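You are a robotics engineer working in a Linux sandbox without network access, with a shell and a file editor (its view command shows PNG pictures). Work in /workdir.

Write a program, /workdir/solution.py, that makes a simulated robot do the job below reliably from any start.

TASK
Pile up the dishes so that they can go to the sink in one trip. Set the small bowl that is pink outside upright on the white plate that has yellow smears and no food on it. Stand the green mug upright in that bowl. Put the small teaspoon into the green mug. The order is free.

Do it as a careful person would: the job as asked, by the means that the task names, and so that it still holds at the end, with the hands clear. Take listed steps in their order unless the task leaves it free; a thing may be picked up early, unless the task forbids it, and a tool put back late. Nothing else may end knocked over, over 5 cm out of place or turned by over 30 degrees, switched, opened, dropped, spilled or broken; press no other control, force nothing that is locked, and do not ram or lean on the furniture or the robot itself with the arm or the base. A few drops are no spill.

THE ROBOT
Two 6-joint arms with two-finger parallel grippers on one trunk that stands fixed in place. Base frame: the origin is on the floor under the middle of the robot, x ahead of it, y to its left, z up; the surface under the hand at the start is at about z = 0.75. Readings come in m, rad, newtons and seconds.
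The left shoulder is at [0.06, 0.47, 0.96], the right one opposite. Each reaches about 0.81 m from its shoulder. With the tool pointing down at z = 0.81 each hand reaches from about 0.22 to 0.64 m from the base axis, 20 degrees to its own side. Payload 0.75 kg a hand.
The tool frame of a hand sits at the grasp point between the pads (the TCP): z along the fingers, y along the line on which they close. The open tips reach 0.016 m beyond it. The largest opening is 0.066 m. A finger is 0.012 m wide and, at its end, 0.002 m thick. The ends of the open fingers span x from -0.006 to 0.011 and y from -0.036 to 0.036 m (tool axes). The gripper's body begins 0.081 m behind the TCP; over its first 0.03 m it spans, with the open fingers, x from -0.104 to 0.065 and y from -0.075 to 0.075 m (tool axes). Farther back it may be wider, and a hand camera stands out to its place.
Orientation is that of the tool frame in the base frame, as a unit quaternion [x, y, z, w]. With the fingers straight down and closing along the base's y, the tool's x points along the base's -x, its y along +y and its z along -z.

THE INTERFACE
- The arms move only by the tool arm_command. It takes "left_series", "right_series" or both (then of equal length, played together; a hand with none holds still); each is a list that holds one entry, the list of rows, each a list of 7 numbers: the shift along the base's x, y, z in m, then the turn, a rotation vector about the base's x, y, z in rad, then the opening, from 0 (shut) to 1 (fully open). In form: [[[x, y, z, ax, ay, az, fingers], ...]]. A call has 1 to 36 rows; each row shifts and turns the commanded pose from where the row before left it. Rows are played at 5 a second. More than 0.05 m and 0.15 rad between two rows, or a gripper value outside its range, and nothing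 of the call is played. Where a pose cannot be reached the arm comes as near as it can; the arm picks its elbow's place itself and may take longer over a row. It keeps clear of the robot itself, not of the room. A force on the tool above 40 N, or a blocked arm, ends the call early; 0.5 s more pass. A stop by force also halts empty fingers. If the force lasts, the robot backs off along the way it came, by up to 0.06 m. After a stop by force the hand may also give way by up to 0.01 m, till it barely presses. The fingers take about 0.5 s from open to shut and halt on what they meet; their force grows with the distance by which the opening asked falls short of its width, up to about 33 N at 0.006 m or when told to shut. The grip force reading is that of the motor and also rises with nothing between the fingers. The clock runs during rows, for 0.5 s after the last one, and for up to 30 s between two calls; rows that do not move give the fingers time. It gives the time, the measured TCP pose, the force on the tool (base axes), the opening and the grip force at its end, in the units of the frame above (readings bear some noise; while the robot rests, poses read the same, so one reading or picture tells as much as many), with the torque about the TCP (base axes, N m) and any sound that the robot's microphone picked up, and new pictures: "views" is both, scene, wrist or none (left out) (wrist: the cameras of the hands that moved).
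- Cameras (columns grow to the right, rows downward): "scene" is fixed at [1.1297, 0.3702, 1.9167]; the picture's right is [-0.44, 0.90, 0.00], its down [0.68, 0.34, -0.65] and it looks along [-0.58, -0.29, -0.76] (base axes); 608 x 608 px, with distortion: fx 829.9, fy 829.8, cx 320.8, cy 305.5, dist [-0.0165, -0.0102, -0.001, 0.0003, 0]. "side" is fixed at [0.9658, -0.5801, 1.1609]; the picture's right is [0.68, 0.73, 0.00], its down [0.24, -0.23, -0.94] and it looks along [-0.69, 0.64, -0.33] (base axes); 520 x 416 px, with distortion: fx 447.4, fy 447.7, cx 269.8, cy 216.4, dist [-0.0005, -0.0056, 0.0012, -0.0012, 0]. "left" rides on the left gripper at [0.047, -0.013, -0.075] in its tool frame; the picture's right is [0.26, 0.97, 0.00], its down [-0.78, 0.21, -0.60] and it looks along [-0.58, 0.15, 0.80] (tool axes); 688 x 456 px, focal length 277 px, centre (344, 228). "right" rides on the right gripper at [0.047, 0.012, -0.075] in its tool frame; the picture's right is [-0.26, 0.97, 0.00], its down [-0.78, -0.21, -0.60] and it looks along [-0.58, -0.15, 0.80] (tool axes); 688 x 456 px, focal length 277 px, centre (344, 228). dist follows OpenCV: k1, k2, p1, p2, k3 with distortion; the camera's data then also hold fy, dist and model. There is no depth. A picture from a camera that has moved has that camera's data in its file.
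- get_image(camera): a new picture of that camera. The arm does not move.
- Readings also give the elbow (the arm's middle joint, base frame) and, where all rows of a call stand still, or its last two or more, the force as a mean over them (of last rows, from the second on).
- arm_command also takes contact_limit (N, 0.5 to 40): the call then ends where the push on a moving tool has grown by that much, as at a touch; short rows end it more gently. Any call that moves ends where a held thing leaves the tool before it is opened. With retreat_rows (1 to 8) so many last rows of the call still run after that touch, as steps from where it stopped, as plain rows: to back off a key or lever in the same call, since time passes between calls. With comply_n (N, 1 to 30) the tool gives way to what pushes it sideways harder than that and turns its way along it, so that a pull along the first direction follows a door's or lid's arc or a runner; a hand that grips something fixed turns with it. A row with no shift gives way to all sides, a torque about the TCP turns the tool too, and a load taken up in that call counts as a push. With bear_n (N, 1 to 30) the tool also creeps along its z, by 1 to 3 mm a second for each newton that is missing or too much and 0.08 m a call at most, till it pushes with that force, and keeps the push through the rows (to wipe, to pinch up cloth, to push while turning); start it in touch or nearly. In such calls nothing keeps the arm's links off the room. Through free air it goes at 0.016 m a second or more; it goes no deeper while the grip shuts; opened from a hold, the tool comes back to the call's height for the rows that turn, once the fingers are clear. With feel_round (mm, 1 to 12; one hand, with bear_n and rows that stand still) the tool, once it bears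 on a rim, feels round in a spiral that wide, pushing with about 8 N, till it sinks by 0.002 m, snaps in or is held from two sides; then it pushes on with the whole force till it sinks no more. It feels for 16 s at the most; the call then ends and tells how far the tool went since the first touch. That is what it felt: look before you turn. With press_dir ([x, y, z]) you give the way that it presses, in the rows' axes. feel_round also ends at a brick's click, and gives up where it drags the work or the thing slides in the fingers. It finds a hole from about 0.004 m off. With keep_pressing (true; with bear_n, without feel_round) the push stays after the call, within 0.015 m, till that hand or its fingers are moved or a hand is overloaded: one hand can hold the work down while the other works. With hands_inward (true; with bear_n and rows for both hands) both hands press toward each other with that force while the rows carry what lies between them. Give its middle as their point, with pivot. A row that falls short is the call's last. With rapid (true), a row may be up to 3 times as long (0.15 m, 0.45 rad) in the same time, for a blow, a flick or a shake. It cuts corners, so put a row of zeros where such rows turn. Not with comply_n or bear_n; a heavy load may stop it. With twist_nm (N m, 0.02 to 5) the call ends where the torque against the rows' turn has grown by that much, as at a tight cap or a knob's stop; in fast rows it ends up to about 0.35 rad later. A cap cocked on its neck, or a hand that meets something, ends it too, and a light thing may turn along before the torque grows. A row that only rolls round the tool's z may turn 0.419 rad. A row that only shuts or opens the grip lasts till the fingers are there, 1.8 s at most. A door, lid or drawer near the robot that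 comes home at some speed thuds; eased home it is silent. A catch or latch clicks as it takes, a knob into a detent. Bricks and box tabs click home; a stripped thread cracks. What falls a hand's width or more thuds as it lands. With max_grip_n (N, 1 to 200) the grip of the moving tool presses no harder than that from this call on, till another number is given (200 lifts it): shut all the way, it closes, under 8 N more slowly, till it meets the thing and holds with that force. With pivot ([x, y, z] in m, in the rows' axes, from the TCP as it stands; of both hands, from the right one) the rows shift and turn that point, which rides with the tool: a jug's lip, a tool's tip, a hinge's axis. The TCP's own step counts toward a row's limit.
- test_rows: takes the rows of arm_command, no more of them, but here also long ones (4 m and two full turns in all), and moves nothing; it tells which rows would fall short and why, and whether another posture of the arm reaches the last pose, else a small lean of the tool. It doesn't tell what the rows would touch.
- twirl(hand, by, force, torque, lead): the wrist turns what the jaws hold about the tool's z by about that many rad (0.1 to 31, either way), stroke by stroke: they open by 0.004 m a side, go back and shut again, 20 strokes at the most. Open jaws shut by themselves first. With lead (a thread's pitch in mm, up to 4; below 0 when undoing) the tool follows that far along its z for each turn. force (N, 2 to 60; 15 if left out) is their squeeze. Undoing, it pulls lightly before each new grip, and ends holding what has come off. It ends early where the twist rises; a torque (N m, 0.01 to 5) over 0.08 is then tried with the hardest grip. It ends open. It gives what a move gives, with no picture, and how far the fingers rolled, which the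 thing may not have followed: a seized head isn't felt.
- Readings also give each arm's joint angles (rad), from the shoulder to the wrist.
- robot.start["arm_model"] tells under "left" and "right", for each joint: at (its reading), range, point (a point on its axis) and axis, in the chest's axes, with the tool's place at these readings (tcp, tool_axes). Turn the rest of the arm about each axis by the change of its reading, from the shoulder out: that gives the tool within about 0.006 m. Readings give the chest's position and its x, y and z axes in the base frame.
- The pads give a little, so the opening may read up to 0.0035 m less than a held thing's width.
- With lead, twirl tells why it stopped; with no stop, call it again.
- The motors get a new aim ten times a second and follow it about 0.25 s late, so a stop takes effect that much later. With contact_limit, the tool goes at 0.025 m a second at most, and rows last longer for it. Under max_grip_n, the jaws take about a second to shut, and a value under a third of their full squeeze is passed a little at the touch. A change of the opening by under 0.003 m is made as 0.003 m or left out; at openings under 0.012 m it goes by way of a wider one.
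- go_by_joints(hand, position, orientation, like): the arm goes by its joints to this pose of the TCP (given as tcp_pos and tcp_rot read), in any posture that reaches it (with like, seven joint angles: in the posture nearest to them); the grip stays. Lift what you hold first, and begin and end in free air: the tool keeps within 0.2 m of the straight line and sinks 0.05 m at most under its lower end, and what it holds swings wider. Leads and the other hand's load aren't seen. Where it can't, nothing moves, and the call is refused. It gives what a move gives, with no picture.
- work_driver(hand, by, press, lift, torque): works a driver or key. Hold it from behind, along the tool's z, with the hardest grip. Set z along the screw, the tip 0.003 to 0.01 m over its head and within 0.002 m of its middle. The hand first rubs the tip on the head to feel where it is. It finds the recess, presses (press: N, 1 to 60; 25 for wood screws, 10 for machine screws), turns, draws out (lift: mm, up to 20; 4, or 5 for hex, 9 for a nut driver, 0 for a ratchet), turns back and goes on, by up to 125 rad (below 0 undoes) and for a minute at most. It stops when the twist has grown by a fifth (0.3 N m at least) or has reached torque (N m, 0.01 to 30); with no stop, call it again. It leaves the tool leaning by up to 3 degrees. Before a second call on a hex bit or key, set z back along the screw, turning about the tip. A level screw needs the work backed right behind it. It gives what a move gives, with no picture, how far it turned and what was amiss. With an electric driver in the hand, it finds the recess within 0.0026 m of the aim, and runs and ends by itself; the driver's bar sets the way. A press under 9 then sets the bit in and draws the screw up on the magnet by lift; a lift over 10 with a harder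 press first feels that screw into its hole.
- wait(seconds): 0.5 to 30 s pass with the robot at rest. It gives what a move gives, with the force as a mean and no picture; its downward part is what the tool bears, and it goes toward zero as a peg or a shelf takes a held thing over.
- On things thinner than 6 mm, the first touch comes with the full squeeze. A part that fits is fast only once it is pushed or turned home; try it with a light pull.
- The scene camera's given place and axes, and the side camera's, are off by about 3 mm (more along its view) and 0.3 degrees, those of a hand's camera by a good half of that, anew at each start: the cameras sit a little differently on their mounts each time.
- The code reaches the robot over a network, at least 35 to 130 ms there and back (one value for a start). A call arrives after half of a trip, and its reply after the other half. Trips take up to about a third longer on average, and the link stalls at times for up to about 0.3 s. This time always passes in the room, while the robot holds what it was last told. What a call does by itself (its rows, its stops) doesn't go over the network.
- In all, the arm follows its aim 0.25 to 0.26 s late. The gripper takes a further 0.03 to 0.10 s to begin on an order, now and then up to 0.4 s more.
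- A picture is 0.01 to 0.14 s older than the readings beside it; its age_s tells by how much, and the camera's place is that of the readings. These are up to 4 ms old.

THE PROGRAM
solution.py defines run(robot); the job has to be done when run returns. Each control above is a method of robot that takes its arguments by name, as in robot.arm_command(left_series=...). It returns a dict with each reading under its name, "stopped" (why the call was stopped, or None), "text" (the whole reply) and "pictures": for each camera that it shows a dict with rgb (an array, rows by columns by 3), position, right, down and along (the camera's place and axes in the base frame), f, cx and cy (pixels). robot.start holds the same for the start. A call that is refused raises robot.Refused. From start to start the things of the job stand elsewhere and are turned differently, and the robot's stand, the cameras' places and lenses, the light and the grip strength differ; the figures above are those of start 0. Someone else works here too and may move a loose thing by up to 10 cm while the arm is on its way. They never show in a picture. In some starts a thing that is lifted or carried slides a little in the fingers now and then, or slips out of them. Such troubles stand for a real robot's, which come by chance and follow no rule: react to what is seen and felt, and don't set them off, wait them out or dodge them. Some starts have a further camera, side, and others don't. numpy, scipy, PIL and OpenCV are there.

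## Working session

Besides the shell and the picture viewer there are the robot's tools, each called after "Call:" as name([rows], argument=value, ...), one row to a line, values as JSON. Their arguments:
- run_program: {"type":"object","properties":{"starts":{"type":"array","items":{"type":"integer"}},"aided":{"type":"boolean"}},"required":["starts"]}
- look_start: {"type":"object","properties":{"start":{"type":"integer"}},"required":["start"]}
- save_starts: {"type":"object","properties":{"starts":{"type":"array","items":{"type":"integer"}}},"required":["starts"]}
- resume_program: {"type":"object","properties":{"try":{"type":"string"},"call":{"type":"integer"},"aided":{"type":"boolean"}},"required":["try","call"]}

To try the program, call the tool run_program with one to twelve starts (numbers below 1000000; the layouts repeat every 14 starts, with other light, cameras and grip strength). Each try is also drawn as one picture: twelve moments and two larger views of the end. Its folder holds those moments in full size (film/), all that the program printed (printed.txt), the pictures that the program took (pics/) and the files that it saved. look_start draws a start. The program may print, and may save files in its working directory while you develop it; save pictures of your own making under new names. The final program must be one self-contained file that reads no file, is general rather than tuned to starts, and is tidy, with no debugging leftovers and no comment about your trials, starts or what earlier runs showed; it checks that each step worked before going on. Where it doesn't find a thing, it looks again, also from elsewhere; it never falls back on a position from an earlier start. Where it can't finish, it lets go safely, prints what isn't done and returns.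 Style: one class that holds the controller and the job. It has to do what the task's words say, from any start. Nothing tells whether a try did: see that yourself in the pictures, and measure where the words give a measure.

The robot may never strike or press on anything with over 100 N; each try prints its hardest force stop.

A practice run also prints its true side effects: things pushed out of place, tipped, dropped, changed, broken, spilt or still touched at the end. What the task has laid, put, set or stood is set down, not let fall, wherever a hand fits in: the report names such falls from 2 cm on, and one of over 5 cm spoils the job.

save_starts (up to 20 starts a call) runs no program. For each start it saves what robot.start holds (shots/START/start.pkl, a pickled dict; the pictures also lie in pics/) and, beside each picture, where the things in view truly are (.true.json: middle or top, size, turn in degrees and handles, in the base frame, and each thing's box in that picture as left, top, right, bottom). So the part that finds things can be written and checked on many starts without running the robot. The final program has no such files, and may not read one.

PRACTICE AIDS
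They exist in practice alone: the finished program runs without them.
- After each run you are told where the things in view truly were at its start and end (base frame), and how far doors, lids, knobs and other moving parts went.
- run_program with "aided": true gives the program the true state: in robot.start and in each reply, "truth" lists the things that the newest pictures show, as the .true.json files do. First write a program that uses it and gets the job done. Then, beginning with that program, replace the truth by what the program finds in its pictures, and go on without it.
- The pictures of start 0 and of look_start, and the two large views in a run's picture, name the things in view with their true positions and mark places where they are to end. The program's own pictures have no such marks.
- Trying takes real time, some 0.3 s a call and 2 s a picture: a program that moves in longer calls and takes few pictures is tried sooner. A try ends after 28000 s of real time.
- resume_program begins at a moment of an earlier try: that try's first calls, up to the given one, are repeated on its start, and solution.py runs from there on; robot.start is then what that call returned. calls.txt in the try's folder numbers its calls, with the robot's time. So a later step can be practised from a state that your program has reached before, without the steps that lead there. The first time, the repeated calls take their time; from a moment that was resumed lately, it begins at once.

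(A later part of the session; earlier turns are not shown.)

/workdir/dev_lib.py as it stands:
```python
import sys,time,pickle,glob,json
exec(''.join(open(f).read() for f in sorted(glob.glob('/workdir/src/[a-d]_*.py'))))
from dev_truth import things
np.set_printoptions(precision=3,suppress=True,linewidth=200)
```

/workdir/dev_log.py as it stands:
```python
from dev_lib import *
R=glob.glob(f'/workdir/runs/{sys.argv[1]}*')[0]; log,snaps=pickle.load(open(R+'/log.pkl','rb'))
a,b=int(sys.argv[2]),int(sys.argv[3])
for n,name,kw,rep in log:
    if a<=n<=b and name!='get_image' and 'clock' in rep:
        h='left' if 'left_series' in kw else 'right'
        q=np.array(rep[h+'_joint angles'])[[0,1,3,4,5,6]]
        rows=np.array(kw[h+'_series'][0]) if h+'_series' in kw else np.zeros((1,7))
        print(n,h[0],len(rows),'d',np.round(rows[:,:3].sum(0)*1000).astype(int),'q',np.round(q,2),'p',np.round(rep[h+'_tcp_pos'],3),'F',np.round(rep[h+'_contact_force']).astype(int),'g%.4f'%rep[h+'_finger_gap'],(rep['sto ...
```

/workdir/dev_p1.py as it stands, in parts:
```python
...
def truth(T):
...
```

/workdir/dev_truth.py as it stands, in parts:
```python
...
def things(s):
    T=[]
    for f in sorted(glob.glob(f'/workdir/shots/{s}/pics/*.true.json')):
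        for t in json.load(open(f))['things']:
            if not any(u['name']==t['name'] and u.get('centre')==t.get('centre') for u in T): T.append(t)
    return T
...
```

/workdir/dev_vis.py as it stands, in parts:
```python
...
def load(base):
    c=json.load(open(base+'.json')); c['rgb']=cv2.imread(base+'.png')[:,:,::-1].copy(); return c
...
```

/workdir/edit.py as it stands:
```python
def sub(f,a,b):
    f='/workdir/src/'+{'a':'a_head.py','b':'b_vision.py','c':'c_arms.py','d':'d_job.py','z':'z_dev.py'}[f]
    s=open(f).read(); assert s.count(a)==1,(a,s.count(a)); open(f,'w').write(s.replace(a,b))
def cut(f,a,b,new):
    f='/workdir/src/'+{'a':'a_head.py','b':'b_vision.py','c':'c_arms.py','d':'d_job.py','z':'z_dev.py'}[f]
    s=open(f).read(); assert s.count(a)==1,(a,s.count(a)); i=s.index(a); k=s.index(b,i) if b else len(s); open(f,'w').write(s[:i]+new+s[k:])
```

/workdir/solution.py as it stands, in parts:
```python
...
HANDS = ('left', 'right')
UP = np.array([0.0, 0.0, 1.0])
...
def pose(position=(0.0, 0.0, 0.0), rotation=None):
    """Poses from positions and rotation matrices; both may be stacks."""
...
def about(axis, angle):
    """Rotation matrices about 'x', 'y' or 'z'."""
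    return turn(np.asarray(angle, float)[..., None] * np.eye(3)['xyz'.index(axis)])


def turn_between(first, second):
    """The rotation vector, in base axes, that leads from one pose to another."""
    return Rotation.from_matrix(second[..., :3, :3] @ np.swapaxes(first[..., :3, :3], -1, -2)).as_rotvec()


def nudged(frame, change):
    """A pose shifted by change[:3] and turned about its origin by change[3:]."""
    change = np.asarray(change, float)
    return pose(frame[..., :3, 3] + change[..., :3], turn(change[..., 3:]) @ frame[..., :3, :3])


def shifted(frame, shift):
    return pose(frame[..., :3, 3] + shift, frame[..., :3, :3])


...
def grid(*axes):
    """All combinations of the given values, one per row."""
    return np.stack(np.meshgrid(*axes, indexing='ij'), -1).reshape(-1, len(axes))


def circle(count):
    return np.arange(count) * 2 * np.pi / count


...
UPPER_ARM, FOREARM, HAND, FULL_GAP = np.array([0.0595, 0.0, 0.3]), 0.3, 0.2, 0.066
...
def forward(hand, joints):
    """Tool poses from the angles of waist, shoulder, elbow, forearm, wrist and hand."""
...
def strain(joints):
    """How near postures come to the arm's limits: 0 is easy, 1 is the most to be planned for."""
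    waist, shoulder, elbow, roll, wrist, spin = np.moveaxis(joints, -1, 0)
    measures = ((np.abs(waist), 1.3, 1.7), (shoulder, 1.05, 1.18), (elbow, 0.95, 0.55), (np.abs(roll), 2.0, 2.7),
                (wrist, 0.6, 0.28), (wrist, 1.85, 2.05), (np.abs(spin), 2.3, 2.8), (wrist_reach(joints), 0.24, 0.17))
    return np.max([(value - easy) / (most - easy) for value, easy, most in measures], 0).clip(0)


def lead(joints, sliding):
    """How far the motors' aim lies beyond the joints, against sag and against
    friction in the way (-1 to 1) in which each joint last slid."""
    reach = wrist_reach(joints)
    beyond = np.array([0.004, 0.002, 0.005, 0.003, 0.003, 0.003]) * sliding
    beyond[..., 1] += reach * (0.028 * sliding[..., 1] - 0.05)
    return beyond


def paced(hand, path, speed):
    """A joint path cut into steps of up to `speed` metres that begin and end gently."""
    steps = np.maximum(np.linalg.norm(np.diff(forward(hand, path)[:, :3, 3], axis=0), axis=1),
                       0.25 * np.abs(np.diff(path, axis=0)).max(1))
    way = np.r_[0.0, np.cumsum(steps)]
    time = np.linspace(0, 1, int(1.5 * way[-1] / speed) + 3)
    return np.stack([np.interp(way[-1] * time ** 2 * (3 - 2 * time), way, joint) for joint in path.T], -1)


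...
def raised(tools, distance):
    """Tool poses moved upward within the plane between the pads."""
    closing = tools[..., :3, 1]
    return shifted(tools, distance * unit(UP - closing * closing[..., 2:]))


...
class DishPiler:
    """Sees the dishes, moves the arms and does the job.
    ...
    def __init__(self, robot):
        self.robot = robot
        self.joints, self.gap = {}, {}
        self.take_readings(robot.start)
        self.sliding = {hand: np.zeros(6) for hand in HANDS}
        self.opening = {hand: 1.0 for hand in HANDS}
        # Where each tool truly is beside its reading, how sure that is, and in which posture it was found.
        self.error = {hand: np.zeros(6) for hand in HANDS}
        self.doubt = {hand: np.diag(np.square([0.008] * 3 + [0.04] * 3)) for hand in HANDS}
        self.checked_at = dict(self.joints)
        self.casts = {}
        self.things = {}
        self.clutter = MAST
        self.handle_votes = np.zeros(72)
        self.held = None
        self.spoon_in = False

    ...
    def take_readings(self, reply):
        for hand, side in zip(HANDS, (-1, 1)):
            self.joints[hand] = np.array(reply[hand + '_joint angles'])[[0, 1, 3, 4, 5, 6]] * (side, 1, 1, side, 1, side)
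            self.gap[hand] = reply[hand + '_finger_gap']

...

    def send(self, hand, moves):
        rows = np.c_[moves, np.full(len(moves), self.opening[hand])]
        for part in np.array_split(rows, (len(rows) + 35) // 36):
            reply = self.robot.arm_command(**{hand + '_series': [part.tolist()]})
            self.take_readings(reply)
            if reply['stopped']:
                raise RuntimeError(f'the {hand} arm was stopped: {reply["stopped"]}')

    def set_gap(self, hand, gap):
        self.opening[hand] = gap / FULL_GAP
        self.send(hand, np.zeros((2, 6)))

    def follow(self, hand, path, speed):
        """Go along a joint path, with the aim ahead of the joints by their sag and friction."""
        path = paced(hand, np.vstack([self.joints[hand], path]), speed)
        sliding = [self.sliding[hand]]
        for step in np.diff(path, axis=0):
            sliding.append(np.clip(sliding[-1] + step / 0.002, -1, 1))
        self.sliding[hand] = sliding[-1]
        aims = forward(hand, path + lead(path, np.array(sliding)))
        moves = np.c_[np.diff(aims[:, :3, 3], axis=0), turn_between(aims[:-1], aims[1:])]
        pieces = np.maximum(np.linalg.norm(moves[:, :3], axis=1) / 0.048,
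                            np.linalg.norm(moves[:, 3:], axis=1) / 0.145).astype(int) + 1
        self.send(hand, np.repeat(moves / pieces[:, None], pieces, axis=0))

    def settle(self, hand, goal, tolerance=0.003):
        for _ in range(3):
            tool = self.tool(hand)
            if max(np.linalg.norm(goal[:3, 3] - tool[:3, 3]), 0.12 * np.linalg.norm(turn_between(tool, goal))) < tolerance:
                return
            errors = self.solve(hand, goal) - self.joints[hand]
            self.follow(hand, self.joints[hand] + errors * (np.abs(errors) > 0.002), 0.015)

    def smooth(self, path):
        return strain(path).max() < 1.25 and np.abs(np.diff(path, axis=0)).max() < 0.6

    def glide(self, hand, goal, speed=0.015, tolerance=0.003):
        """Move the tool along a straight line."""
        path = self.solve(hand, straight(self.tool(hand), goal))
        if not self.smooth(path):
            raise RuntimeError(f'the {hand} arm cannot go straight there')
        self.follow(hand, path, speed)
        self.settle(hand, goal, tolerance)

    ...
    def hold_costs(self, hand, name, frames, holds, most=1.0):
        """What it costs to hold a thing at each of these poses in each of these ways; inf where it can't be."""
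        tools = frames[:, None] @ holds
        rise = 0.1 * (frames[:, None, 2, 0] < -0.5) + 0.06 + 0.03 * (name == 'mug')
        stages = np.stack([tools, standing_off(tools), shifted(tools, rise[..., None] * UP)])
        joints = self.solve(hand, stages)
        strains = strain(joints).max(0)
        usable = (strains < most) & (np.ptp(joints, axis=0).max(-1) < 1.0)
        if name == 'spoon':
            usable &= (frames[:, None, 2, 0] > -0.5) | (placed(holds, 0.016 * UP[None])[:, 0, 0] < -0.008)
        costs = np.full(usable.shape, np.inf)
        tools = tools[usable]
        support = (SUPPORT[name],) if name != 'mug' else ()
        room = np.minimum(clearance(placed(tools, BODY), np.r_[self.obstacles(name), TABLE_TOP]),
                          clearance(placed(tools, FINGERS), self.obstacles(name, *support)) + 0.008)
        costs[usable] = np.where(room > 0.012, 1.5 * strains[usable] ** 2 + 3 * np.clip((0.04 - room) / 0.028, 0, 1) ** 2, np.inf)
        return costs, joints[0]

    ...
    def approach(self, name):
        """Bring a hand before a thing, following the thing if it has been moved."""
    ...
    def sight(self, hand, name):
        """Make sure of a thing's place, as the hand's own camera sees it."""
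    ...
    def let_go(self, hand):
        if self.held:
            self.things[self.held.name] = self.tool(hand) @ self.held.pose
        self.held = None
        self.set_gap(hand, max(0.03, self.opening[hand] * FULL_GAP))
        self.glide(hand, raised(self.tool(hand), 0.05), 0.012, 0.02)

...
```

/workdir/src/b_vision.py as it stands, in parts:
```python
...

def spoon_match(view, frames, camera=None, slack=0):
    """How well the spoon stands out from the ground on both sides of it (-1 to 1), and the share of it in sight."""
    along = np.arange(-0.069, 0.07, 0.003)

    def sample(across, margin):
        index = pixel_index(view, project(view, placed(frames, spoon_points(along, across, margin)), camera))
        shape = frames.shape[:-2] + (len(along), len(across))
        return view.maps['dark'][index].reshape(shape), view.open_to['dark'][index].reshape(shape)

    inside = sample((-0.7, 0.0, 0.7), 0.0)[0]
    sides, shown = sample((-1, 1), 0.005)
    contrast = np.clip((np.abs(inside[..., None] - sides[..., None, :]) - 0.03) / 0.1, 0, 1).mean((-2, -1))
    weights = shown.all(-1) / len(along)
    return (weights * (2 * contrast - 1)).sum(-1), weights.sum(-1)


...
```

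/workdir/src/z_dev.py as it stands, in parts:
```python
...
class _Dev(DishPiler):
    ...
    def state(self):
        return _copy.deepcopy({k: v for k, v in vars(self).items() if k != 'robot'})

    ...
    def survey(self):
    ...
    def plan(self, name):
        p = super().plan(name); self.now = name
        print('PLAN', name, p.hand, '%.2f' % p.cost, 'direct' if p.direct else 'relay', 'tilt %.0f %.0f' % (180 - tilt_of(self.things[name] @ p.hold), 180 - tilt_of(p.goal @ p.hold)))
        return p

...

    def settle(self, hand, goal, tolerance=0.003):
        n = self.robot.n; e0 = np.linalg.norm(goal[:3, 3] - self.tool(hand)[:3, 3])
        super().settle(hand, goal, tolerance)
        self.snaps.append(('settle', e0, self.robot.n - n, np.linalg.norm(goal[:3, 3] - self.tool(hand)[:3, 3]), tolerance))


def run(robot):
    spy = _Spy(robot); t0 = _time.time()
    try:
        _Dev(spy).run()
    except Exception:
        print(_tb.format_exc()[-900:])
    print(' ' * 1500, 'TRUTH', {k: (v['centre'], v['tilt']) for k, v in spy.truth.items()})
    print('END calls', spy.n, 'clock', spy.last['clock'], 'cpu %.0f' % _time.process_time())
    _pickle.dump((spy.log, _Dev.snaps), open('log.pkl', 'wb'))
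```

View /workdir/viz/a.png

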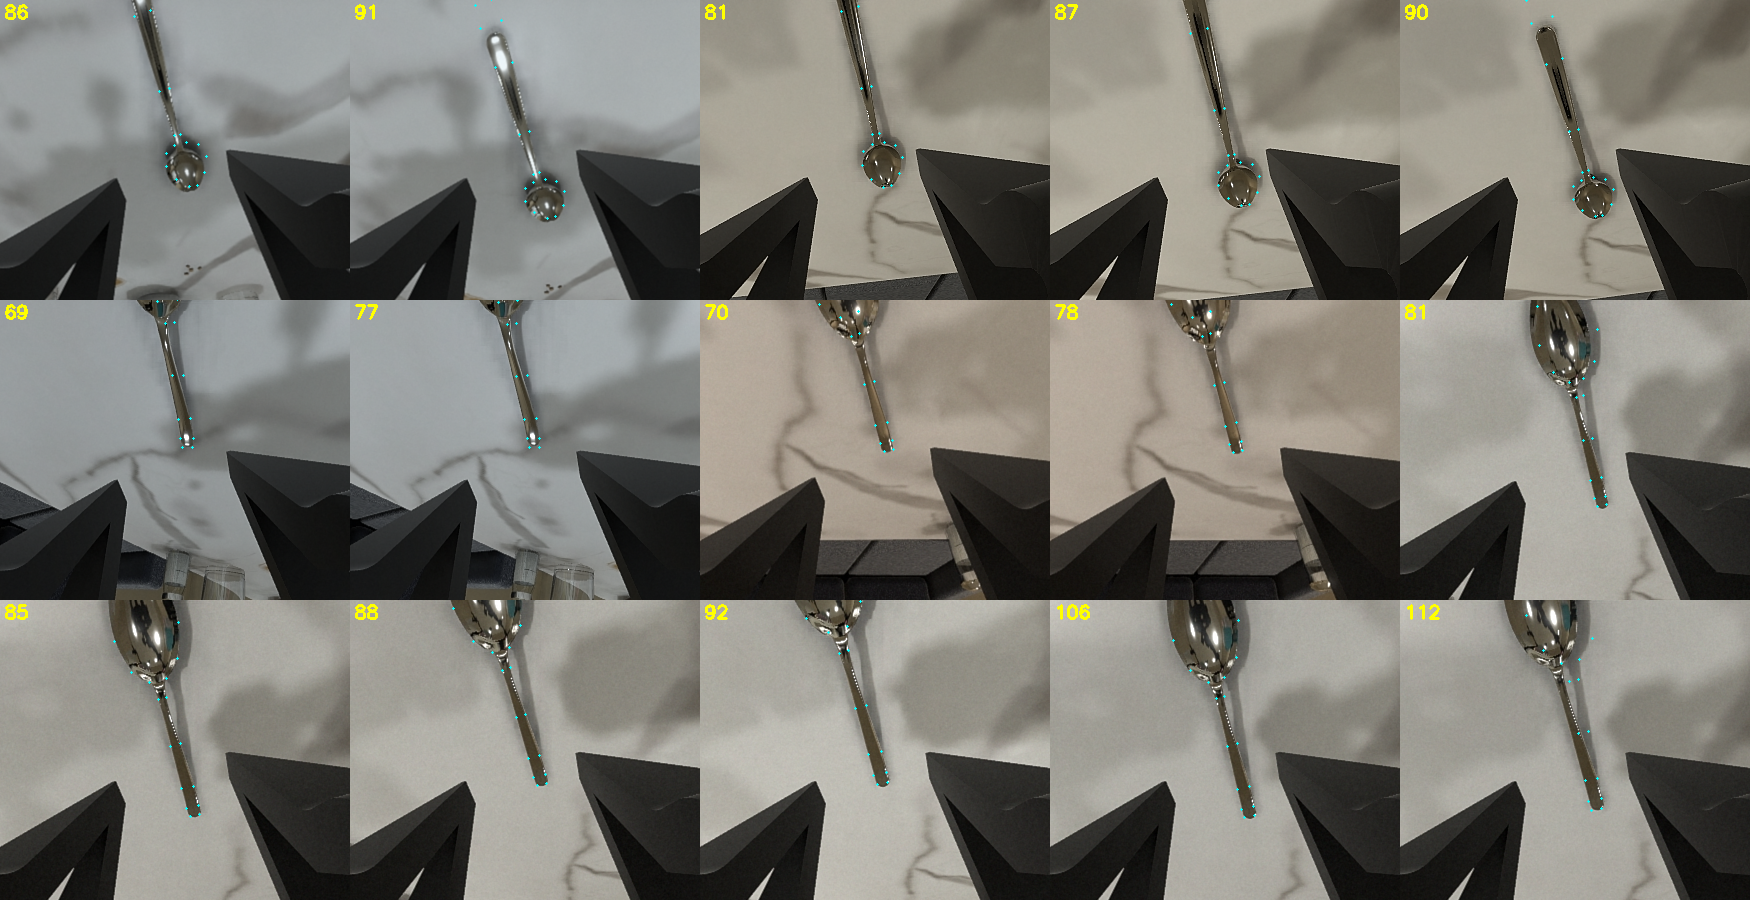

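```bash
cd /workdir; python - <<'E'
from edit import *
sub('b','''    contrast = np.clip((np.abs(inside[..., None] - sides[..., None, :]) - 0.03) / 0.1, 0, 1).mean((-2, -1))
    weights = shown.all(-1) / len(along)
    return (weights * (2 * contrast - 1)).sum(-1), weights.sum(-1)
''','''    contrast = np.clip((np.abs(inside[..., None] - sides[..., None, :]) - 0.03) / 0.16, 0, 1).mean((-2, -1))
    weights = shown.all(-1) / len(along)
    return (weights * (contrast - 0.35)).sum(-1), weights.sum(-1)


def matched_spoon(view, frame):
    """The spoon's pose on the table near a guess, and how well the part in sight bears it out."""
    for step, count, angle in ((0.003, 10, 0.04), (0.001, 3, 0.012)):
        moves = grid(*[np.arange(-count, count + 1) * step] * 2, [0.0], [0.0], [0.0], np.arange(-4, 5) * angle)
        frame = nudged(frame, moves[np.argsort(spoon_match(view, nudged(frame, moves))[0])[-3:]].mean(0))
    score, share = spoon_match(view, frame)
    return frame, score / max(share, 0.5)
''')
sub('b','''def spoon_match(view, frames, camera=None, slack=0):
    """How well the spoon stands out from the ground on both sides of it (-1 to 1), and the share of it in sight."""''',
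'''def spoon_match(view, frames, camera=None):
    """How well the spoon stands out from the ground on both sides of it (above 0 where
    it is, below 0 where it is not), and the share of it that is in sight."""''')
sub('c',"(elbow, 0.95, 0.55)","(elbow, 0.8, 0.42)")
sub('c','''def lead(joints, sliding):''','''def stretch(joints):
    """0 for a bent arm, 1 and more for one so straight that it is clumsy and its friction reads as a large force."""
    return np.maximum(1.0 - joints[..., 2], 0.0) / 0.4


def lead(joints, sliding):''')
sub('c','''    way = np.r_[0.0, np.cumsum(steps)]
    time =''','''    way = np.r_[0.0, np.cumsum(steps * (1 + stretch(path[1:]) ** 2))]
    time =''')
cut('d','    def send(self, hand, moves):','    def settle(','''    def send(self, hand, moves):
        """Play rows. False if they were cut short by the friction of a stretched arm."""
        rows = np.c_[moves, np.full(len(moves), self.opening[hand])]
        for part in np.array_split(rows, (len(rows) + 35) // 36):
            reply = self.robot.arm_command(**{hand + '_series': [part.tolist()]})
            self.take_readings(reply)
            if reply['stopped']:
                self.beyond[hand] = np.zeros(6)
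                if 'force' in reply['stopped'] and stretch(self.joints[hand]) > 0:
                    return False
                raise RuntimeError(f'the {hand} arm was stopped: {reply["stopped"]}')
        return True

    def set_gap(self, hand, gap):
        self.opening[hand] = gap / FULL_GAP
        if not any(self.send(hand, np.zeros((2, 6))) for _ in range(3)):
            raise RuntimeError(f'the {hand} fingers are held up')

    def follow(self, hand, path, speed):
        """Go along a joint path, with the aim ahead of the joints by their sag and friction."""
        for _ in range(8):
            path = paced(hand, np.vstack([self.joints[hand], path]), speed)
            sliding = [self.sliding[hand]]
            for step in np.diff(path, axis=0):
                sliding.append(np.clip(sliding[-1] + step / 0.002, -1, 1))
            beyond = np.vstack([self.beyond[hand], lead(path, np.array(sliding))[1:]])
            self.sliding[hand], self.beyond[hand] = sliding[-1], beyond[-1]
            aims = forward(hand, path + beyond)
            moves = np.c_[np.diff(aims[:, :3, 3], axis=0), turn_between(aims[:-1], aims[1:])]
            pieces = np.maximum(np.linalg.norm(moves[:, :3], axis=1) / 0.048,
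                                np.linalg.norm(moves[:, 3:], axis=1) / 0.145).astype(int) + 1
            if self.send(hand, np.repeat(moves / pieces[:, None], pieces, axis=0)):
                return
            path = path[np.linalg.norm(path[:-1] - self.joints[hand], axis=1).argmin() + 1:]
        raise RuntimeError(f'the {hand} arm is held up')

''')
sub('d','''        self.opening = {hand: 1.0 for hand in HANDS}
''','''        self.beyond = {hand: lead(self.joints[hand], self.sliding[hand]) for hand in HANDS}
        self.opening = {hand: 1.0 for hand in HANDS}
''')
sub('d',"self.error = {hand: np.zeros(6) for hand in HANDS}","self.error = {hand: np.r_[-0.006 * UP, 0.0, 0.0, 0.0] for hand in HANDS}")
sub('d','''        costs[usable] = np.where(room > 0.012, 1.5 * strains[usable] ** 2 + 3 * np.clip((0.04 - room) / 0.028, 0, 1) ** 2, np.inf)
''','''        effort = 1.5 * strains ** 2 + 5 * stretch(joints).max(0) ** 2
        costs[usable] = np.where(room > 0.012, effort[usable] + 3 * np.clip((0.04 - room) / 0.028, 0, 1) ** 2, np.inf)
''')
sub('d','''    def settle(self, hand, goal, tolerance=0.003):
        for _ in range(3):
            tool = self.tool(hand)
''','''    def settle(self, hand, goal, tolerance=0.003):
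        tolerance += 0.003 * stretch(self.joints[hand])
        for _ in range(3):
            tool = self.tool(hand)
''')
E
cat > src/y_exp.py <<'E'


def _mug_grasps(pitch, depth, shift):
    down = pose(rotation=about('y', np.pi))
    side, sign, flip = grid(circle(48)[8:-7], (-1, 1), (0.0, np.pi)).T
    p = sign * np.radians(pitch)
    rim = pose((0.037, 0.0, 0.095), about('z', np.pi / 2))
    tools = (pose(rotation=about('z', side)) @ rim
             @ pose(np.c_[-sign * shift, 0 * p, -depth + 0 * p], about('y', p) @ about('z', flip)) @ down)
    return tools, 0 * p


class _Exp(_Dev):
    def show(self, tag): pass

    def state_line(self, hand, tag):
        t = self.robot.truth['mug']; tool = self.tool(hand)
        c = (np.array(t['centre']) - tool[:3, 3]) * 1000
        return '%s g%.1f z%.0f dz%.0f T%d' % (tag, self.gap[hand] * 1000, 1000 * t['centre'][2] - 797, c[2], t['tilt'])

    def run(self):
        global grasps
        self.survey()
        for cfg in CONFIGS:
            out = []
            try:
                holds, _ = _mug_grasps(*cfg)
                opts = [(self.hold_costs(h, 'mug', self.things['mug'][None], holds)[0][0], h) for h in HANDS]
                c, h = min(opts, key=lambda o: o[0].min()); plan = SimpleNamespace(hand=h, hold=holds[c.argmin()], cost=c.min())
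                if c.min() == np.inf: print(cfg, 'unreachable'); continue
                self.plan = lambda name: plan
                self.approach('mug')
                grasp = self.things['mug'] @ plan.hold
                self.glide(h, raised(grasp, 0.04), tolerance=0.005); self.glide(h, grasp, 0.01)
                self.sight(h, 'mug')
                off = (self.tool(h)[:3, 3] - (self.things['mug'] @ plan.hold)[:3, 3]) * 1000
                out.append(self.state_line(h, '%s e%.2f off%s' % (h[0], self.joints[h][2], np.round(off).astype(int).tolist())))
                self.set_gap(h, 0.0); self.send(h, np.zeros((2, 6))); out.append(self.state_line(h, 'shut'))
                tool = self.tool(h); self.held = SimpleNamespace(hand=h, name='mug', pose=np.linalg.inv(tool) @ self.things['mug'], origin=self.things['mug'])
                self.glide(h, shifted(tool, 0.025 * UP), 0.01, 0.01); out.append(self.state_line(h, 'up'))
                self.glide(h, shifted(tool, (-0.03, 0, 0.025)), 0.02, 0.02); self.glide(h, shifted(tool, 0.025 * UP), 0.02, 0.02); out.append(self.state_line(h, 'moved'))
                self.glide(h, shifted(tool, 0.006 * UP), 0.008, 0.01); self.land(h, tool[2, 3], 0.0)
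                self.let_go(h)
            except RuntimeError as e:
                out.append(str(e)[:90]); self.held = None; self.let_go(h)
            print(cfg, ' | '.join(out))
            self.survey()

    def land(self, *a): return DishPiler.land(self, *a)


CONFIGS = [(30, 0.014, 0.0), (30, 0.022, 0.004), (40, 0.013, 0.0), (40, 0.013, 0.006), (50, 0.012, 0.0), (50, 0.012, 0.007), (50, 0.005, 0.0), (60, 0.006, 0.004), (60, 0.001, 0.0)]
_Dev = _Exp
E
cat > build.sh <<'E'
#!/bin/sh
cd /workdir
case "$1" in
final) cat src/[a-d]_*.py > solution.py;;
exp) cat src/[a-d]_*.py src/z_dev.py src/y_exp.py > solution.py;;
*) cat src/[a-d]_*.py src/z_dev.py > solution.py;;
esac
python -c "import ast;ast.parse(open('solution.py').read())" && wc -l solution.py
E
sed -i 's/^_Dev = _Exp/_Job = _Exp/' src/y_exp.py; sed -i 's/        _Dev(spy).run()/        _Job(spy).run()/; s/^def run(robot):$/_Job = _Dev\n\n\ndef run(robot):/' src/z_dev.py; sed -i "s/if k != 'robot'})/if k not in ('robot', 'plan')})/" src/z_dev.py; ./build.sh exp
```

```text
1399 solution.py
```

Call:
run_program(starts=[9,11], aided=true)

```text
start 9: the program ran to its end; ended at 342 s after 231 calls; force stops 0; side effects: none; picture: runs/011_start9/film.png
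truly, at the start (base frame, m): small bowl middle [0.328, 0.2, 0.781], turned -44.0 degrees; curry plate middle [0.303, -0.177, 0.764], turned -85.0 degrees; mug middle [0.566, 0.007, 0.797], turned 92.0 degrees; teaspoon middle [0.56, -0.215, 0.757], turned 66.0 degrees; tumbler middle [0.53, 0.295, 0.796], turned -90.0 degrees; bread crumb middle [0.61, 0.15, 0.752], turned -90.0 degrees; toothpick holder middle [0.279, -0.361, 0.764], turned -46.0 degrees; mug middle [0.665, 0.275, 0.797], turned 110.0 degrees; holder cap middle [0.255, -0.384, 0.764], turned -49.0 degrees
truly, at the end (base frame, m): small bowl middle [0.328, 0.2, 0.781], turned -44.0 degrees; curry plate middle [0.303, -0.177, 0.764], turned -85.0 degrees; mug middle [0.566, 0.027, 0.797], turned 80.0 degrees; teaspoon middle [0.56, -0.215, 0.757], turned 66.0 degrees; jug lid middle [0.482, -0.602, 0.97], turned 28.0 degrees; holder cap middle [0.255, -0.384, 0.764], turned -49.0 degrees; water jug middle [0.46, -0.614, 0.859], turned 28.0 degrees; toothpick holder middle [0.279, -0.361, 0.764], turned -46.0 degrees; yoghurt plate middle [0.296, -0.705, 0.764], turned -15.0 degrees; jug lid middle [0.551, -0.77, 0.997], turned 2.0 degrees
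 off[6, 1, 2] g41.8 z4 dz-34 T4 | shut g9.5 z8 dz-29 T10 | up g7.8 z20 dz-36 T11 | moved g7.8 z37 dz-34 T12
(50, 0.012, 0.007) r e1.04 off[-2, 1, 3] g41.8 z0 dz-39 T0 | shut g10.4 z3 dz-37 T3 | up g7.3 z23 dz-39 T7 | moved g7.3 z38 dz-37 T8
(50, 0.005, 0.0) r e1.01 off[1, 8, 6] g42.3 z0 dz-49 T0 | shut g4.8 z1 dz-50 T1 | up g3.6 z23 dz-54 T3 | moved g3.6 z33 dz-53 T2
198 STOPPED stopped in row 5 (right hand): the held thing left the tool; the commanded pose is now the measured one
(60, 0.006, 0.004) r e1.01 off[-3, -1, 2] g41.7 z0 dz-44 T0 | shut g9.4 z3 dz-40 T3 | up g6.1 z21 dz-44 T9 | the right arm was stopped: stopped in row 5 (right hand): the held thing left the tool; th
(60, 0.001, 0.0) l e1.28 off[0, 0, 1] g42.0 z0 dz-48 T0 | shut g7.0 z2 dz-46 T4 | up g5.6 z21 dz-52 T9 | moved g5.6 z33 dz-51 T9
                                                                                                                                                                                                                                                                                                                                                                                                                                                                                                                                                                                                                                                                                                                                                                                                                                                                                                                                                                                                                                                                                                                                                                                                                                                                                                                                                                                                                                                                                                                                                             TRUTH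 {'bowl': ([0.328, 0.2, 0.781], 0), 'plate': ([0.303, -0.177, 0.764], 0), 'mug': ([0.566, 0.027, 0.797], 0), 'spoon': ([0.56, -0.215, 0.757], 0)}
END calls 231 clock 341.6 cpu 21

start 11: the program ran to its end; ended at 281 s after 197 calls; force stops 0; side effects: shelf mug tipped; picture: runs/011_start11/film.png
truly, at the start (base frame, m): small bowl middle [0.422, 0.145, 0.781], turned 34.0 degrees; curry plate middle [0.301, -0.099, 0.764], turned 79.0 degrees; mug middle [0.643, 0.088, 0.797], turned -134.0 degrees; teaspoon middle [0.529, -0.125, 0.757], turned 50.0 degrees; toothpick holder middle [0.279, -0.261, 0.764], turned -46.0 degrees; holder cap middle [0.255, -0.284, 0.764], turned -49.0 degrees; tumbler middle [0.53, 0.395, 0.796], turned -90.0 degrees; bread crumb middle [0.61, 0.25, 0.752], turned -90.0 degrees; bread crumb middle [0.617, 0.261, 0.752], turned 10.0 degrees
truly, at the end (base frame, m): small bowl middle [0.422, 0.145, 0.781], turned 34.0 degrees; curry plate middle [0.301, -0.099, 0.764], turned 79.0 degrees; mug middle [0.703, 0.106, 0.781], turned -146.0 degrees; teaspoon middle [0.529, -0.125, 0.757], turned 50.0 degrees; jug lid middle [0.482, -0.502, 0.97], turned 28.0 degrees; water jug middle [0.46, -0.514, 0.859], turned 28.0 degrees; yoghurt plate middle [0.296, -0.605, 0.764], turned -15.0 degrees; holder cap middle [0.255, -0.284, 0.764], turned -49.0 degrees; jug lid middle [0.551, -0.67, 0.997], turned 2.0 degrees; toothpick holder middle [0.279, -0.261, 0.764], turned -46.0 degrees; water jug middle [0.529, -0.671, 0.869], turned 2.0 degrees; tumbler middle [0.53, 0.395, 0.796], turned -90.0 degrees
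1 | shut g9.0 z4 dz-35 T8 | up g7.6 z22 dz-42 T11 | moved g7.6 z30 dz-43 T11
(50, 0.012, 0.007) l e0.98 off[-1, -1, 3] g42.5 z0 dz-39 T0 | shut g9.7 z2 dz-37 T4 | up g8.6 z26 dz-38 T6 | moved g8.6 z35 dz-37 T6
(50, 0.005, 0.0) l e0.99 off[1, 1, 2] g42.5 z0 dz-45 T0 | shut g7.6 z1 dz-44 T2 | up g7.2 z23 dz-46 T3 | moved g7.2 z30 dz-46 T3
(60, 0.006, 0.004) l e1.03 off[-1, -1, 4] g42.5 z1 dz-45 T1 | shut g9.4 z3 dz-43 T6 | up g7.6 z24 dz-48 T7 | moved g7.6 z30 dz-48 T8
192 STOPPED stopped in row 2 (left hand): the held thing left the tool; the commanded pose is now the measured one
(60, 0.001, 0.0) l e1.06 off[-3, 3, -2] g42.5 z0 dz-45 T0 | shut g5.8 z1 dz-44 T1 | up g4.7 z23 dz-47 T2 | moved g5.0 z31 dz-47 T3 | the left arm was stopped: stopped in row 2 (left hand): the held thing left the tool; the 
                                                                                                                                                                                                                                                                                                                                                                                                                                                                                                                                                                                                                                                                                                                                                                                                                                                                                                                                                                                                                                                                                                                                                                                                                                                                                                                                                                                                                                                                                                                                                             TRUTH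 {'bowl': ([0.422, 0.145, 0.781], 0), 'plate': ([0.301, -0.099, 0.764], 0), 'mug': ([0.703, 0.106, 0.781], 89), 'spoon': ([0.529, -0.125, 0.757], 0)}
END calls 197 clock 280.7 cpu 19
```

```bash
cd /workdir; grep -v "^  " runs/011_start9/printed.txt | cut -c1-220; grep -v "^  " runs/011_start11/printed.txt | cut -c1-220; python dev_log.py 011_start11 180 197; python dev_log.py 011_start9 192 200
```

```text
(30, 0.014, 0.0) r e0.88 off[-2, 0, 3] g42.0 z0 dz-37 T0 | shut g4.9 z3 dz-34 T3 | up g4.9 z24 dz-34 T3 | moved g4.9 z37 dz-32 T5
(30, 0.022, 0.004) r e0.83 off[3, -1, 3] g42.0 z0 dz-29 T0 | shut g7.0 z3 dz-24 T3 | up g6.5 z26 dz-28 T2 | moved g6.5 z34 dz-27 T3
(40, 0.013, 0.0) r e1.06 off[4, -1, 4] g41.5 z0 dz-39 T0 | shut g6.1 z2 dz-36 T2 | up g5.6 z26 dz-38 T4 | moved g5.6 z34 dz-37 T4
(40, 0.013, 0.006) r e1.02 off[3, 0, 9] g41.7 z0 dz-44 T0 | shut g5.6 z4 dz-39 T4 | up g5.6 z25 dz-42 T2 | moved g5.6 z36 dz-41 T4
(50, 0.012, 0.0) r e1.06 off[6, 1, 2] g41.8 z4 dz-34 T4 | shut g9.5 z8 dz-29 T10 | up g7.8 z20 dz-36 T11 | moved g7.8 z37 dz-34 T12
(50, 0.012, 0.007) r e1.04 off[-2, 1, 3] g41.8 z0 dz-39 T0 | shut g10.4 z3 dz-37 T3 | up g7.3 z23 dz-39 T7 | moved g7.3 z38 dz-37 T8
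(50, 0.005, 0.0) r e1.01 off[1, 8, 6] g42.3 z0 dz-49 T0 | shut g4.8 z1 dz-50 T1 | up g3.6 z23 dz-54 T3 | moved g3.6 z33 dz-53 T2
198 STOPPED stopped in row 5 (right hand): the held thing left the tool; the commanded pose is now the measured one
(60, 0.006, 0.004) r e1.01 off[-3, -1, 2] g41.7 z0 dz-44 T0 | shut g9.4 z3 dz-40 T3 | up g6.1 z21 dz-44 T9 | the right arm was stopped: stopped in row 5 (right hand): the held thing left the tool; th
(60, 0.001, 0.0) l e1.28 off[0, 0, 1] g42.0 z0 dz-48 T0 | shut g7.0 z2 dz-46 T4 | up g5.6 z21 dz-52 T9 | moved g5.6 z33 dz-51 T9
END calls 231 clock 341.6 cpu 21
(30, 0.014, 0.0) unreachable
(30, 0.022, 0.004) unreachable
(40, 0.013, 0.0) l e0.90 off[0, -2, 3] g42.1 z0 dz-38 T0 | shut g6.5 z2 dz-36 T2 | up g6.5 z21 dz-38 T2 | moved g6.5 z33 dz-38 T3
(40, 0.013, 0.006) l e0.88 off[-1, 2, -1] g42.5 z0 dz-34 T0 | shut g7.2 z3 dz-33 T4 | up g7.2 z31 dz-33 T4 | moved g7.2 z35 dz-31 T5
(50, 0.012, 0.0) l e1.09 off[1, -2, 6] g42.5 z1 dz-41 T1 | shut g9.0 z4 dz-35 T8 | up g7.6 z22 dz-42 T11 | moved g7.6 z30 dz-43 T11
(50, 0.012, 0.007) l e0.98 off[-1, -1, 3] g42.5 z0 dz-39 T0 | shut g9.7 z2 dz-37 T4 | up g8.6 z26 dz-38 T6 | moved g8.6 z35 dz-37 T6
(50, 0.005, 0.0) l e0.99 off[1, 1, 2] g42.5 z0 dz-45 T0 | shut g7.6 z1 dz-44 T2 | up g7.2 z23 dz-46 T3 | moved g7.2 z30 dz-46 T3
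(60, 0.006, 0.004) l e1.03 off[-1, -1, 4] g42.5 z1 dz-45 T1 | shut g9.4 z3 dz-43 T6 | up g7.6 z24 dz-48 T7 | moved g7.6 z30 dz-48 T8
192 STOPPED stopped in row 2 (left hand): the held thing left the tool; the commanded pose is now the measured one
(60, 0.001, 0.0) l e1.06 off[-3, 3, -2] g42.5 z0 dz-45 T0 | shut g5.8 z1 dz-44 T1 | up g4.7 z23 dz-47 T2 | moved g5.0 z31 dz-47 T3 | the left arm was stopped: stopped in row 2 (left hand): the held thing left the tool; t
END calls 197 clock 280.7 cpu 19
181 l 6 d [ 37   2 -26] q [ 0.63  0.89  1.06 -1.29  0.56 -1.66] p [0.682 0.142 0.9  ] F [-16  11   4] g0.0425 
182 l 2 d [ 0  0 -6] q [ 0.63  0.91  1.05 -1.32  0.56 -1.64] p [0.683 0.142 0.895] F [-10   6   4] g0.0425 
183 l 8 d [ -2   1 -44] q [ 0.63  0.97  1.06 -1.4   0.55 -1.54] p [0.681 0.144 0.852] F [-7  4  5] g0.0425 
186 l 2 d [0 0 0] q [ 0.63  0.97  1.06 -1.41  0.55 -1.53] p [0.681 0.142 0.853] F [-10   6   7] g0.0058 
187 l 2 d [0 0 0] q [ 0.63  0.98  1.06 -1.41  0.55 -1.53] p [0.681 0.141 0.853] F [-10   5   6] g0.0058 
188 l 5 d [ 1  0 48] q [ 0.63  0.95  1.07 -1.34  0.56 -1.61] p [0.679 0.144 0.86 ] F [ 17 -12 -13] g0.0047 
189 l 3 d [ 3 -2 21] q [ 0.63  0.93  1.06 -1.32  0.56 -1.63] p [0.681 0.144 0.876] F [  4  -4 -12] g0.0047 
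190 l 5 d [-35  -6  -6] q [ 0.67  0.85  1.23 -1.46  0.57 -1.45] p [0.651 0.139 0.879] F [ 18 -13 -12] g0.0047 
191 l 5 d [ 32   6 -20] q [ 0.63  0.91  1.08 -1.35  0.55 -1.6 ] p [0.68  0.142 0.886] F [-18  12   3] g0.0050 
192 l 7 d [ -1  -3 -26] q [ 0.63  0.91  1.07 -1.34  0.55 -1.6 ] p [0.682 0.141 0.887] F [-8  6  1] g0.0000 stopped in row 2 (
193 l 2 d [0 0 0] q [ 0.63  0.91  1.07 -1.35  0.55 -1.6 ] p [0.682 0.142 0.888] F [ 2 -1  0] g0.0299 
194 l 8 d [ 2  2 83] q [ 0.63  0.83  1.03 -1.18  0.57 -1.8 ] p [0.683 0.141 0.947] F [ 1  0 -8] g0.0299 
195 l 19 d [-127  265  104] q [ 0.35  0.22  1.41 -0.65  1.14 -0.98] p [0.564 0.403 1.075] F [16 -5  3] g0.0299 
196 l 19 d [-312   62   16] q [ 0.   -0.53  1.91  0.    1.78  0.01] p [0.25  0.469 1.107] F [ 9 -2  5] g0.0299 
194 r 2 d [0 0 0] q [ 0.58  1.    1.01  1.37  0.63 -1.73] p [0.577 0.004 0.853] F [1 0 6] g0.0094 
195 r 2 d [0 0 0] q [ 0.58  1.    1.01  1.37  0.63 -1.73] p [0.577 0.004 0.853] F [ 1 -1  6] g0.0094 
196 r 5 d [ 0  1 48] q [ 0.58  0.98  1.02  1.29  0.65 -1.64] p [0.573 0.002 0.859] F [ 16  12 -14] g0.0066 
197 r 3 d [ 6  3 23] q [ 0.58  0.97  1.    1.3   0.64 -1.65] p [0.577 0.004 0.873] F [  0  -2 -13] g0.0061 
198 r 5 d [-34   0  -3] q [ 0.61  0.84  1.2   1.46  0.59 -1.83] p [0.548 0.006 0.89 ] F [3 1 0] g0.0000 stopped in row 5 (
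199 r 2 d [0 0 0] q [ 0.61  0.84  1.2   1.45  0.59 -1.82] p [0.548 0.006 0.89 ] F [-4 -4  0] g0.0299 
200 r 8 d [-3  3 81] q [ 0.61  0.76  1.16  1.28  0.61 -1.61] p [0.547 0.009 0.947] F [-2 -1 -9] g0.0299 
```

```bash
cd /workdir; cat > dev_e1.py <<'E'
from dev_view import *
from scipy.optimize import minimize
data=[]
for d in sorted(glob.glob('runs/009*')+glob.glob('runs/01*')):
    log,snaps=pickle.load(open(d+'/log.pkl','rb'))
    for h in HANDS:
        rows=[]
        for s in snaps:
            if s[0]=='look' and s[1]==h and not np.allclose(s[3]['error'][h],s[4]['error'][h],atol=1e-5):
                a=s[4]; C=a['doubt'][h]
                if np.sqrt(np.diag(C)[:3]).max()<0.004 and not(a['held'] and a['held'].name=='spoon'): rows.append((a['joints'][h],a['error'][h],C,a['held'] is not None))
        if len(rows)>3: data.append((d[5:],h,rows))
def jac(h,q):
    T=forward(h,q); return np.array([np.r_[forward(h,q+1e-5*e)[:3,3]-T[:3,3],turn_between(T,forward(h,q+1e-5*e))]/1e-5 for e in np.eye(6)]).T
def toolj(h,q):
    R=forward(h,q)[:3,:3]; return block_diag(R,R)
def run(model,verbose=False):
    res=[]
    for d,h,rows in data:
        H=lambda q:np.c_[np.eye(6),jac(h,q),toolj(h,q)]
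        P=np.diag(np.square(model)); x=np.zeros(18); x[2]=-0.006; ql=None
        for q,e,C,held in rows:
            r=e-H(q)@x
            if ql is not None and np.abs(q-ql).max()>0.5: res.append(r)
            if ql is not None: P=P+np.diag(np.square(np.array(model)*0.25*min(np.abs(q-ql).max(),1)))
            S=H(q)@P@H(q).T+C+np.diag(np.square([0.001]*3+[0.005]*3)); K=P@H(q).T@np.linalg.inv(S); x=x+K@r; P=P-K@H(q)@P; ql=q
        if verbose: print(d,h,len(rows),'base',np.round(x[:3]*1000),np.round(np.degrees(x[3:6]),1),'joint',np.round(np.degrees(x[6:12]),1),'tool',np.round(x[12:15]*1000),np.round(np.degrees(x[15:]),1))
    res=np.array(res); return len(res),np.round(np.sqrt((res**2).mean(0))*[1000,1000,1000,57,57,57],1)
z=[1e-6]*6
print('base ',run([0.008]*3+[0.04]*3+z+z))
print('joint',run([0.006]*3+[0.003]*3+[0.01,0.01,0.02,0.04,0.04,0.04]+z,True))
print('joint2',run([0.006]*3+[0.003]*3+[0.02]*6+z))
print('joint+tool',run([0.006]*3+[0.003]*3+[0.01,0.01,0.02,0.04,0.04,0.04]+[0.003]*3+[0.02]*3))
print('tool',run([0.008]*3+[0.02]*3+z+[0.006]*3+[0.04]*3))
E
python dev_e1.py
```

```text
base  (23, array([4.3, 5.1, 5. , 1. , 1.2, 1.4]))
009_start10 right 15 base [ 9. -2.  3.] [-0.   0.1 -0. ] joint [0.2 0.4 0.2 0.3 3.6 0.6] tool [ 0. -0. -0.] [-0. -0.  0.]
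009_start5 left 7 base [ 1. -2. -3.] [ 0. -0.  0.] joint [-0.3  0.1 -0.8  1.4  2.2  0.7] tool [-0.  0. -0.] [0. 0. 0.]
009_start5 right 8 base [-2. 10.  4.] [-0.1  0.  -0. ] joint [ 0.3  0.2  1.1 -3.2  0.2  1. ] tool [-0.  0. -0.] [-0.  0.  0.]
010_start0 left 10 base [ 4.  4. -1.] [0. 0. 0.] joint [ 0.2  0.1  0.7 -0.7 -1.2 -1.4] tool [ 0. -0.  0.] [-0. -0. -0.]
010_start2 right 12 base [12. 14. -1.] [-0.1  0.   0.1] joint [ 1.2  0.3  0.4 -3.3 -0.9 -1.8] tool [-0. -0.  0.] [-0.  0. -0.]
010_start4 left 14 base [-3.  5. -3.] [-0.  -0.4 -0. ] joint [-1.7  0.2  0.5  2.1 -2.5 -0.7] tool [ 0. -0.  0.] [-0. -0. -0.]
010_start8 right 9 base [ 7. 10. -1.] [-0.1  0.   0. ] joint [ 0.9 -0.1  0.9 -1.5 -0.6  0.6] tool [0. 0. 0.] [ 0. -0.  0.]
011_start11 left 21 base [11. -2. -1.] [-0.   0.1  0. ] joint [ 0.6 -0.2  0.6 -3.6 -0.8 -1.5] tool [-0.  0.  0.] [ 0. -0. -0.]
011_start9 right 20 base [14. -3.  3.] [0.  0.2 0.2] joint [ 1.4  0.2  1.  -2.8  0.5  2.6] tool [-0.  0. -0.] [0. 0. 0.]
joint (23, array([3.4, 5. , 3.2, 0.8, 1.5, 1.5]))
joint2 (23, array([4.6, 5.3, 3.2, 0.7, 1.5, 1.5]))
joint+tool (23, array([2.8, 5.1, 3. , 0.9, 1.5, 1.3]))
tool (23, array([4.3, 5.3, 5.4, 1.1, 1.9, 1.2]))
```

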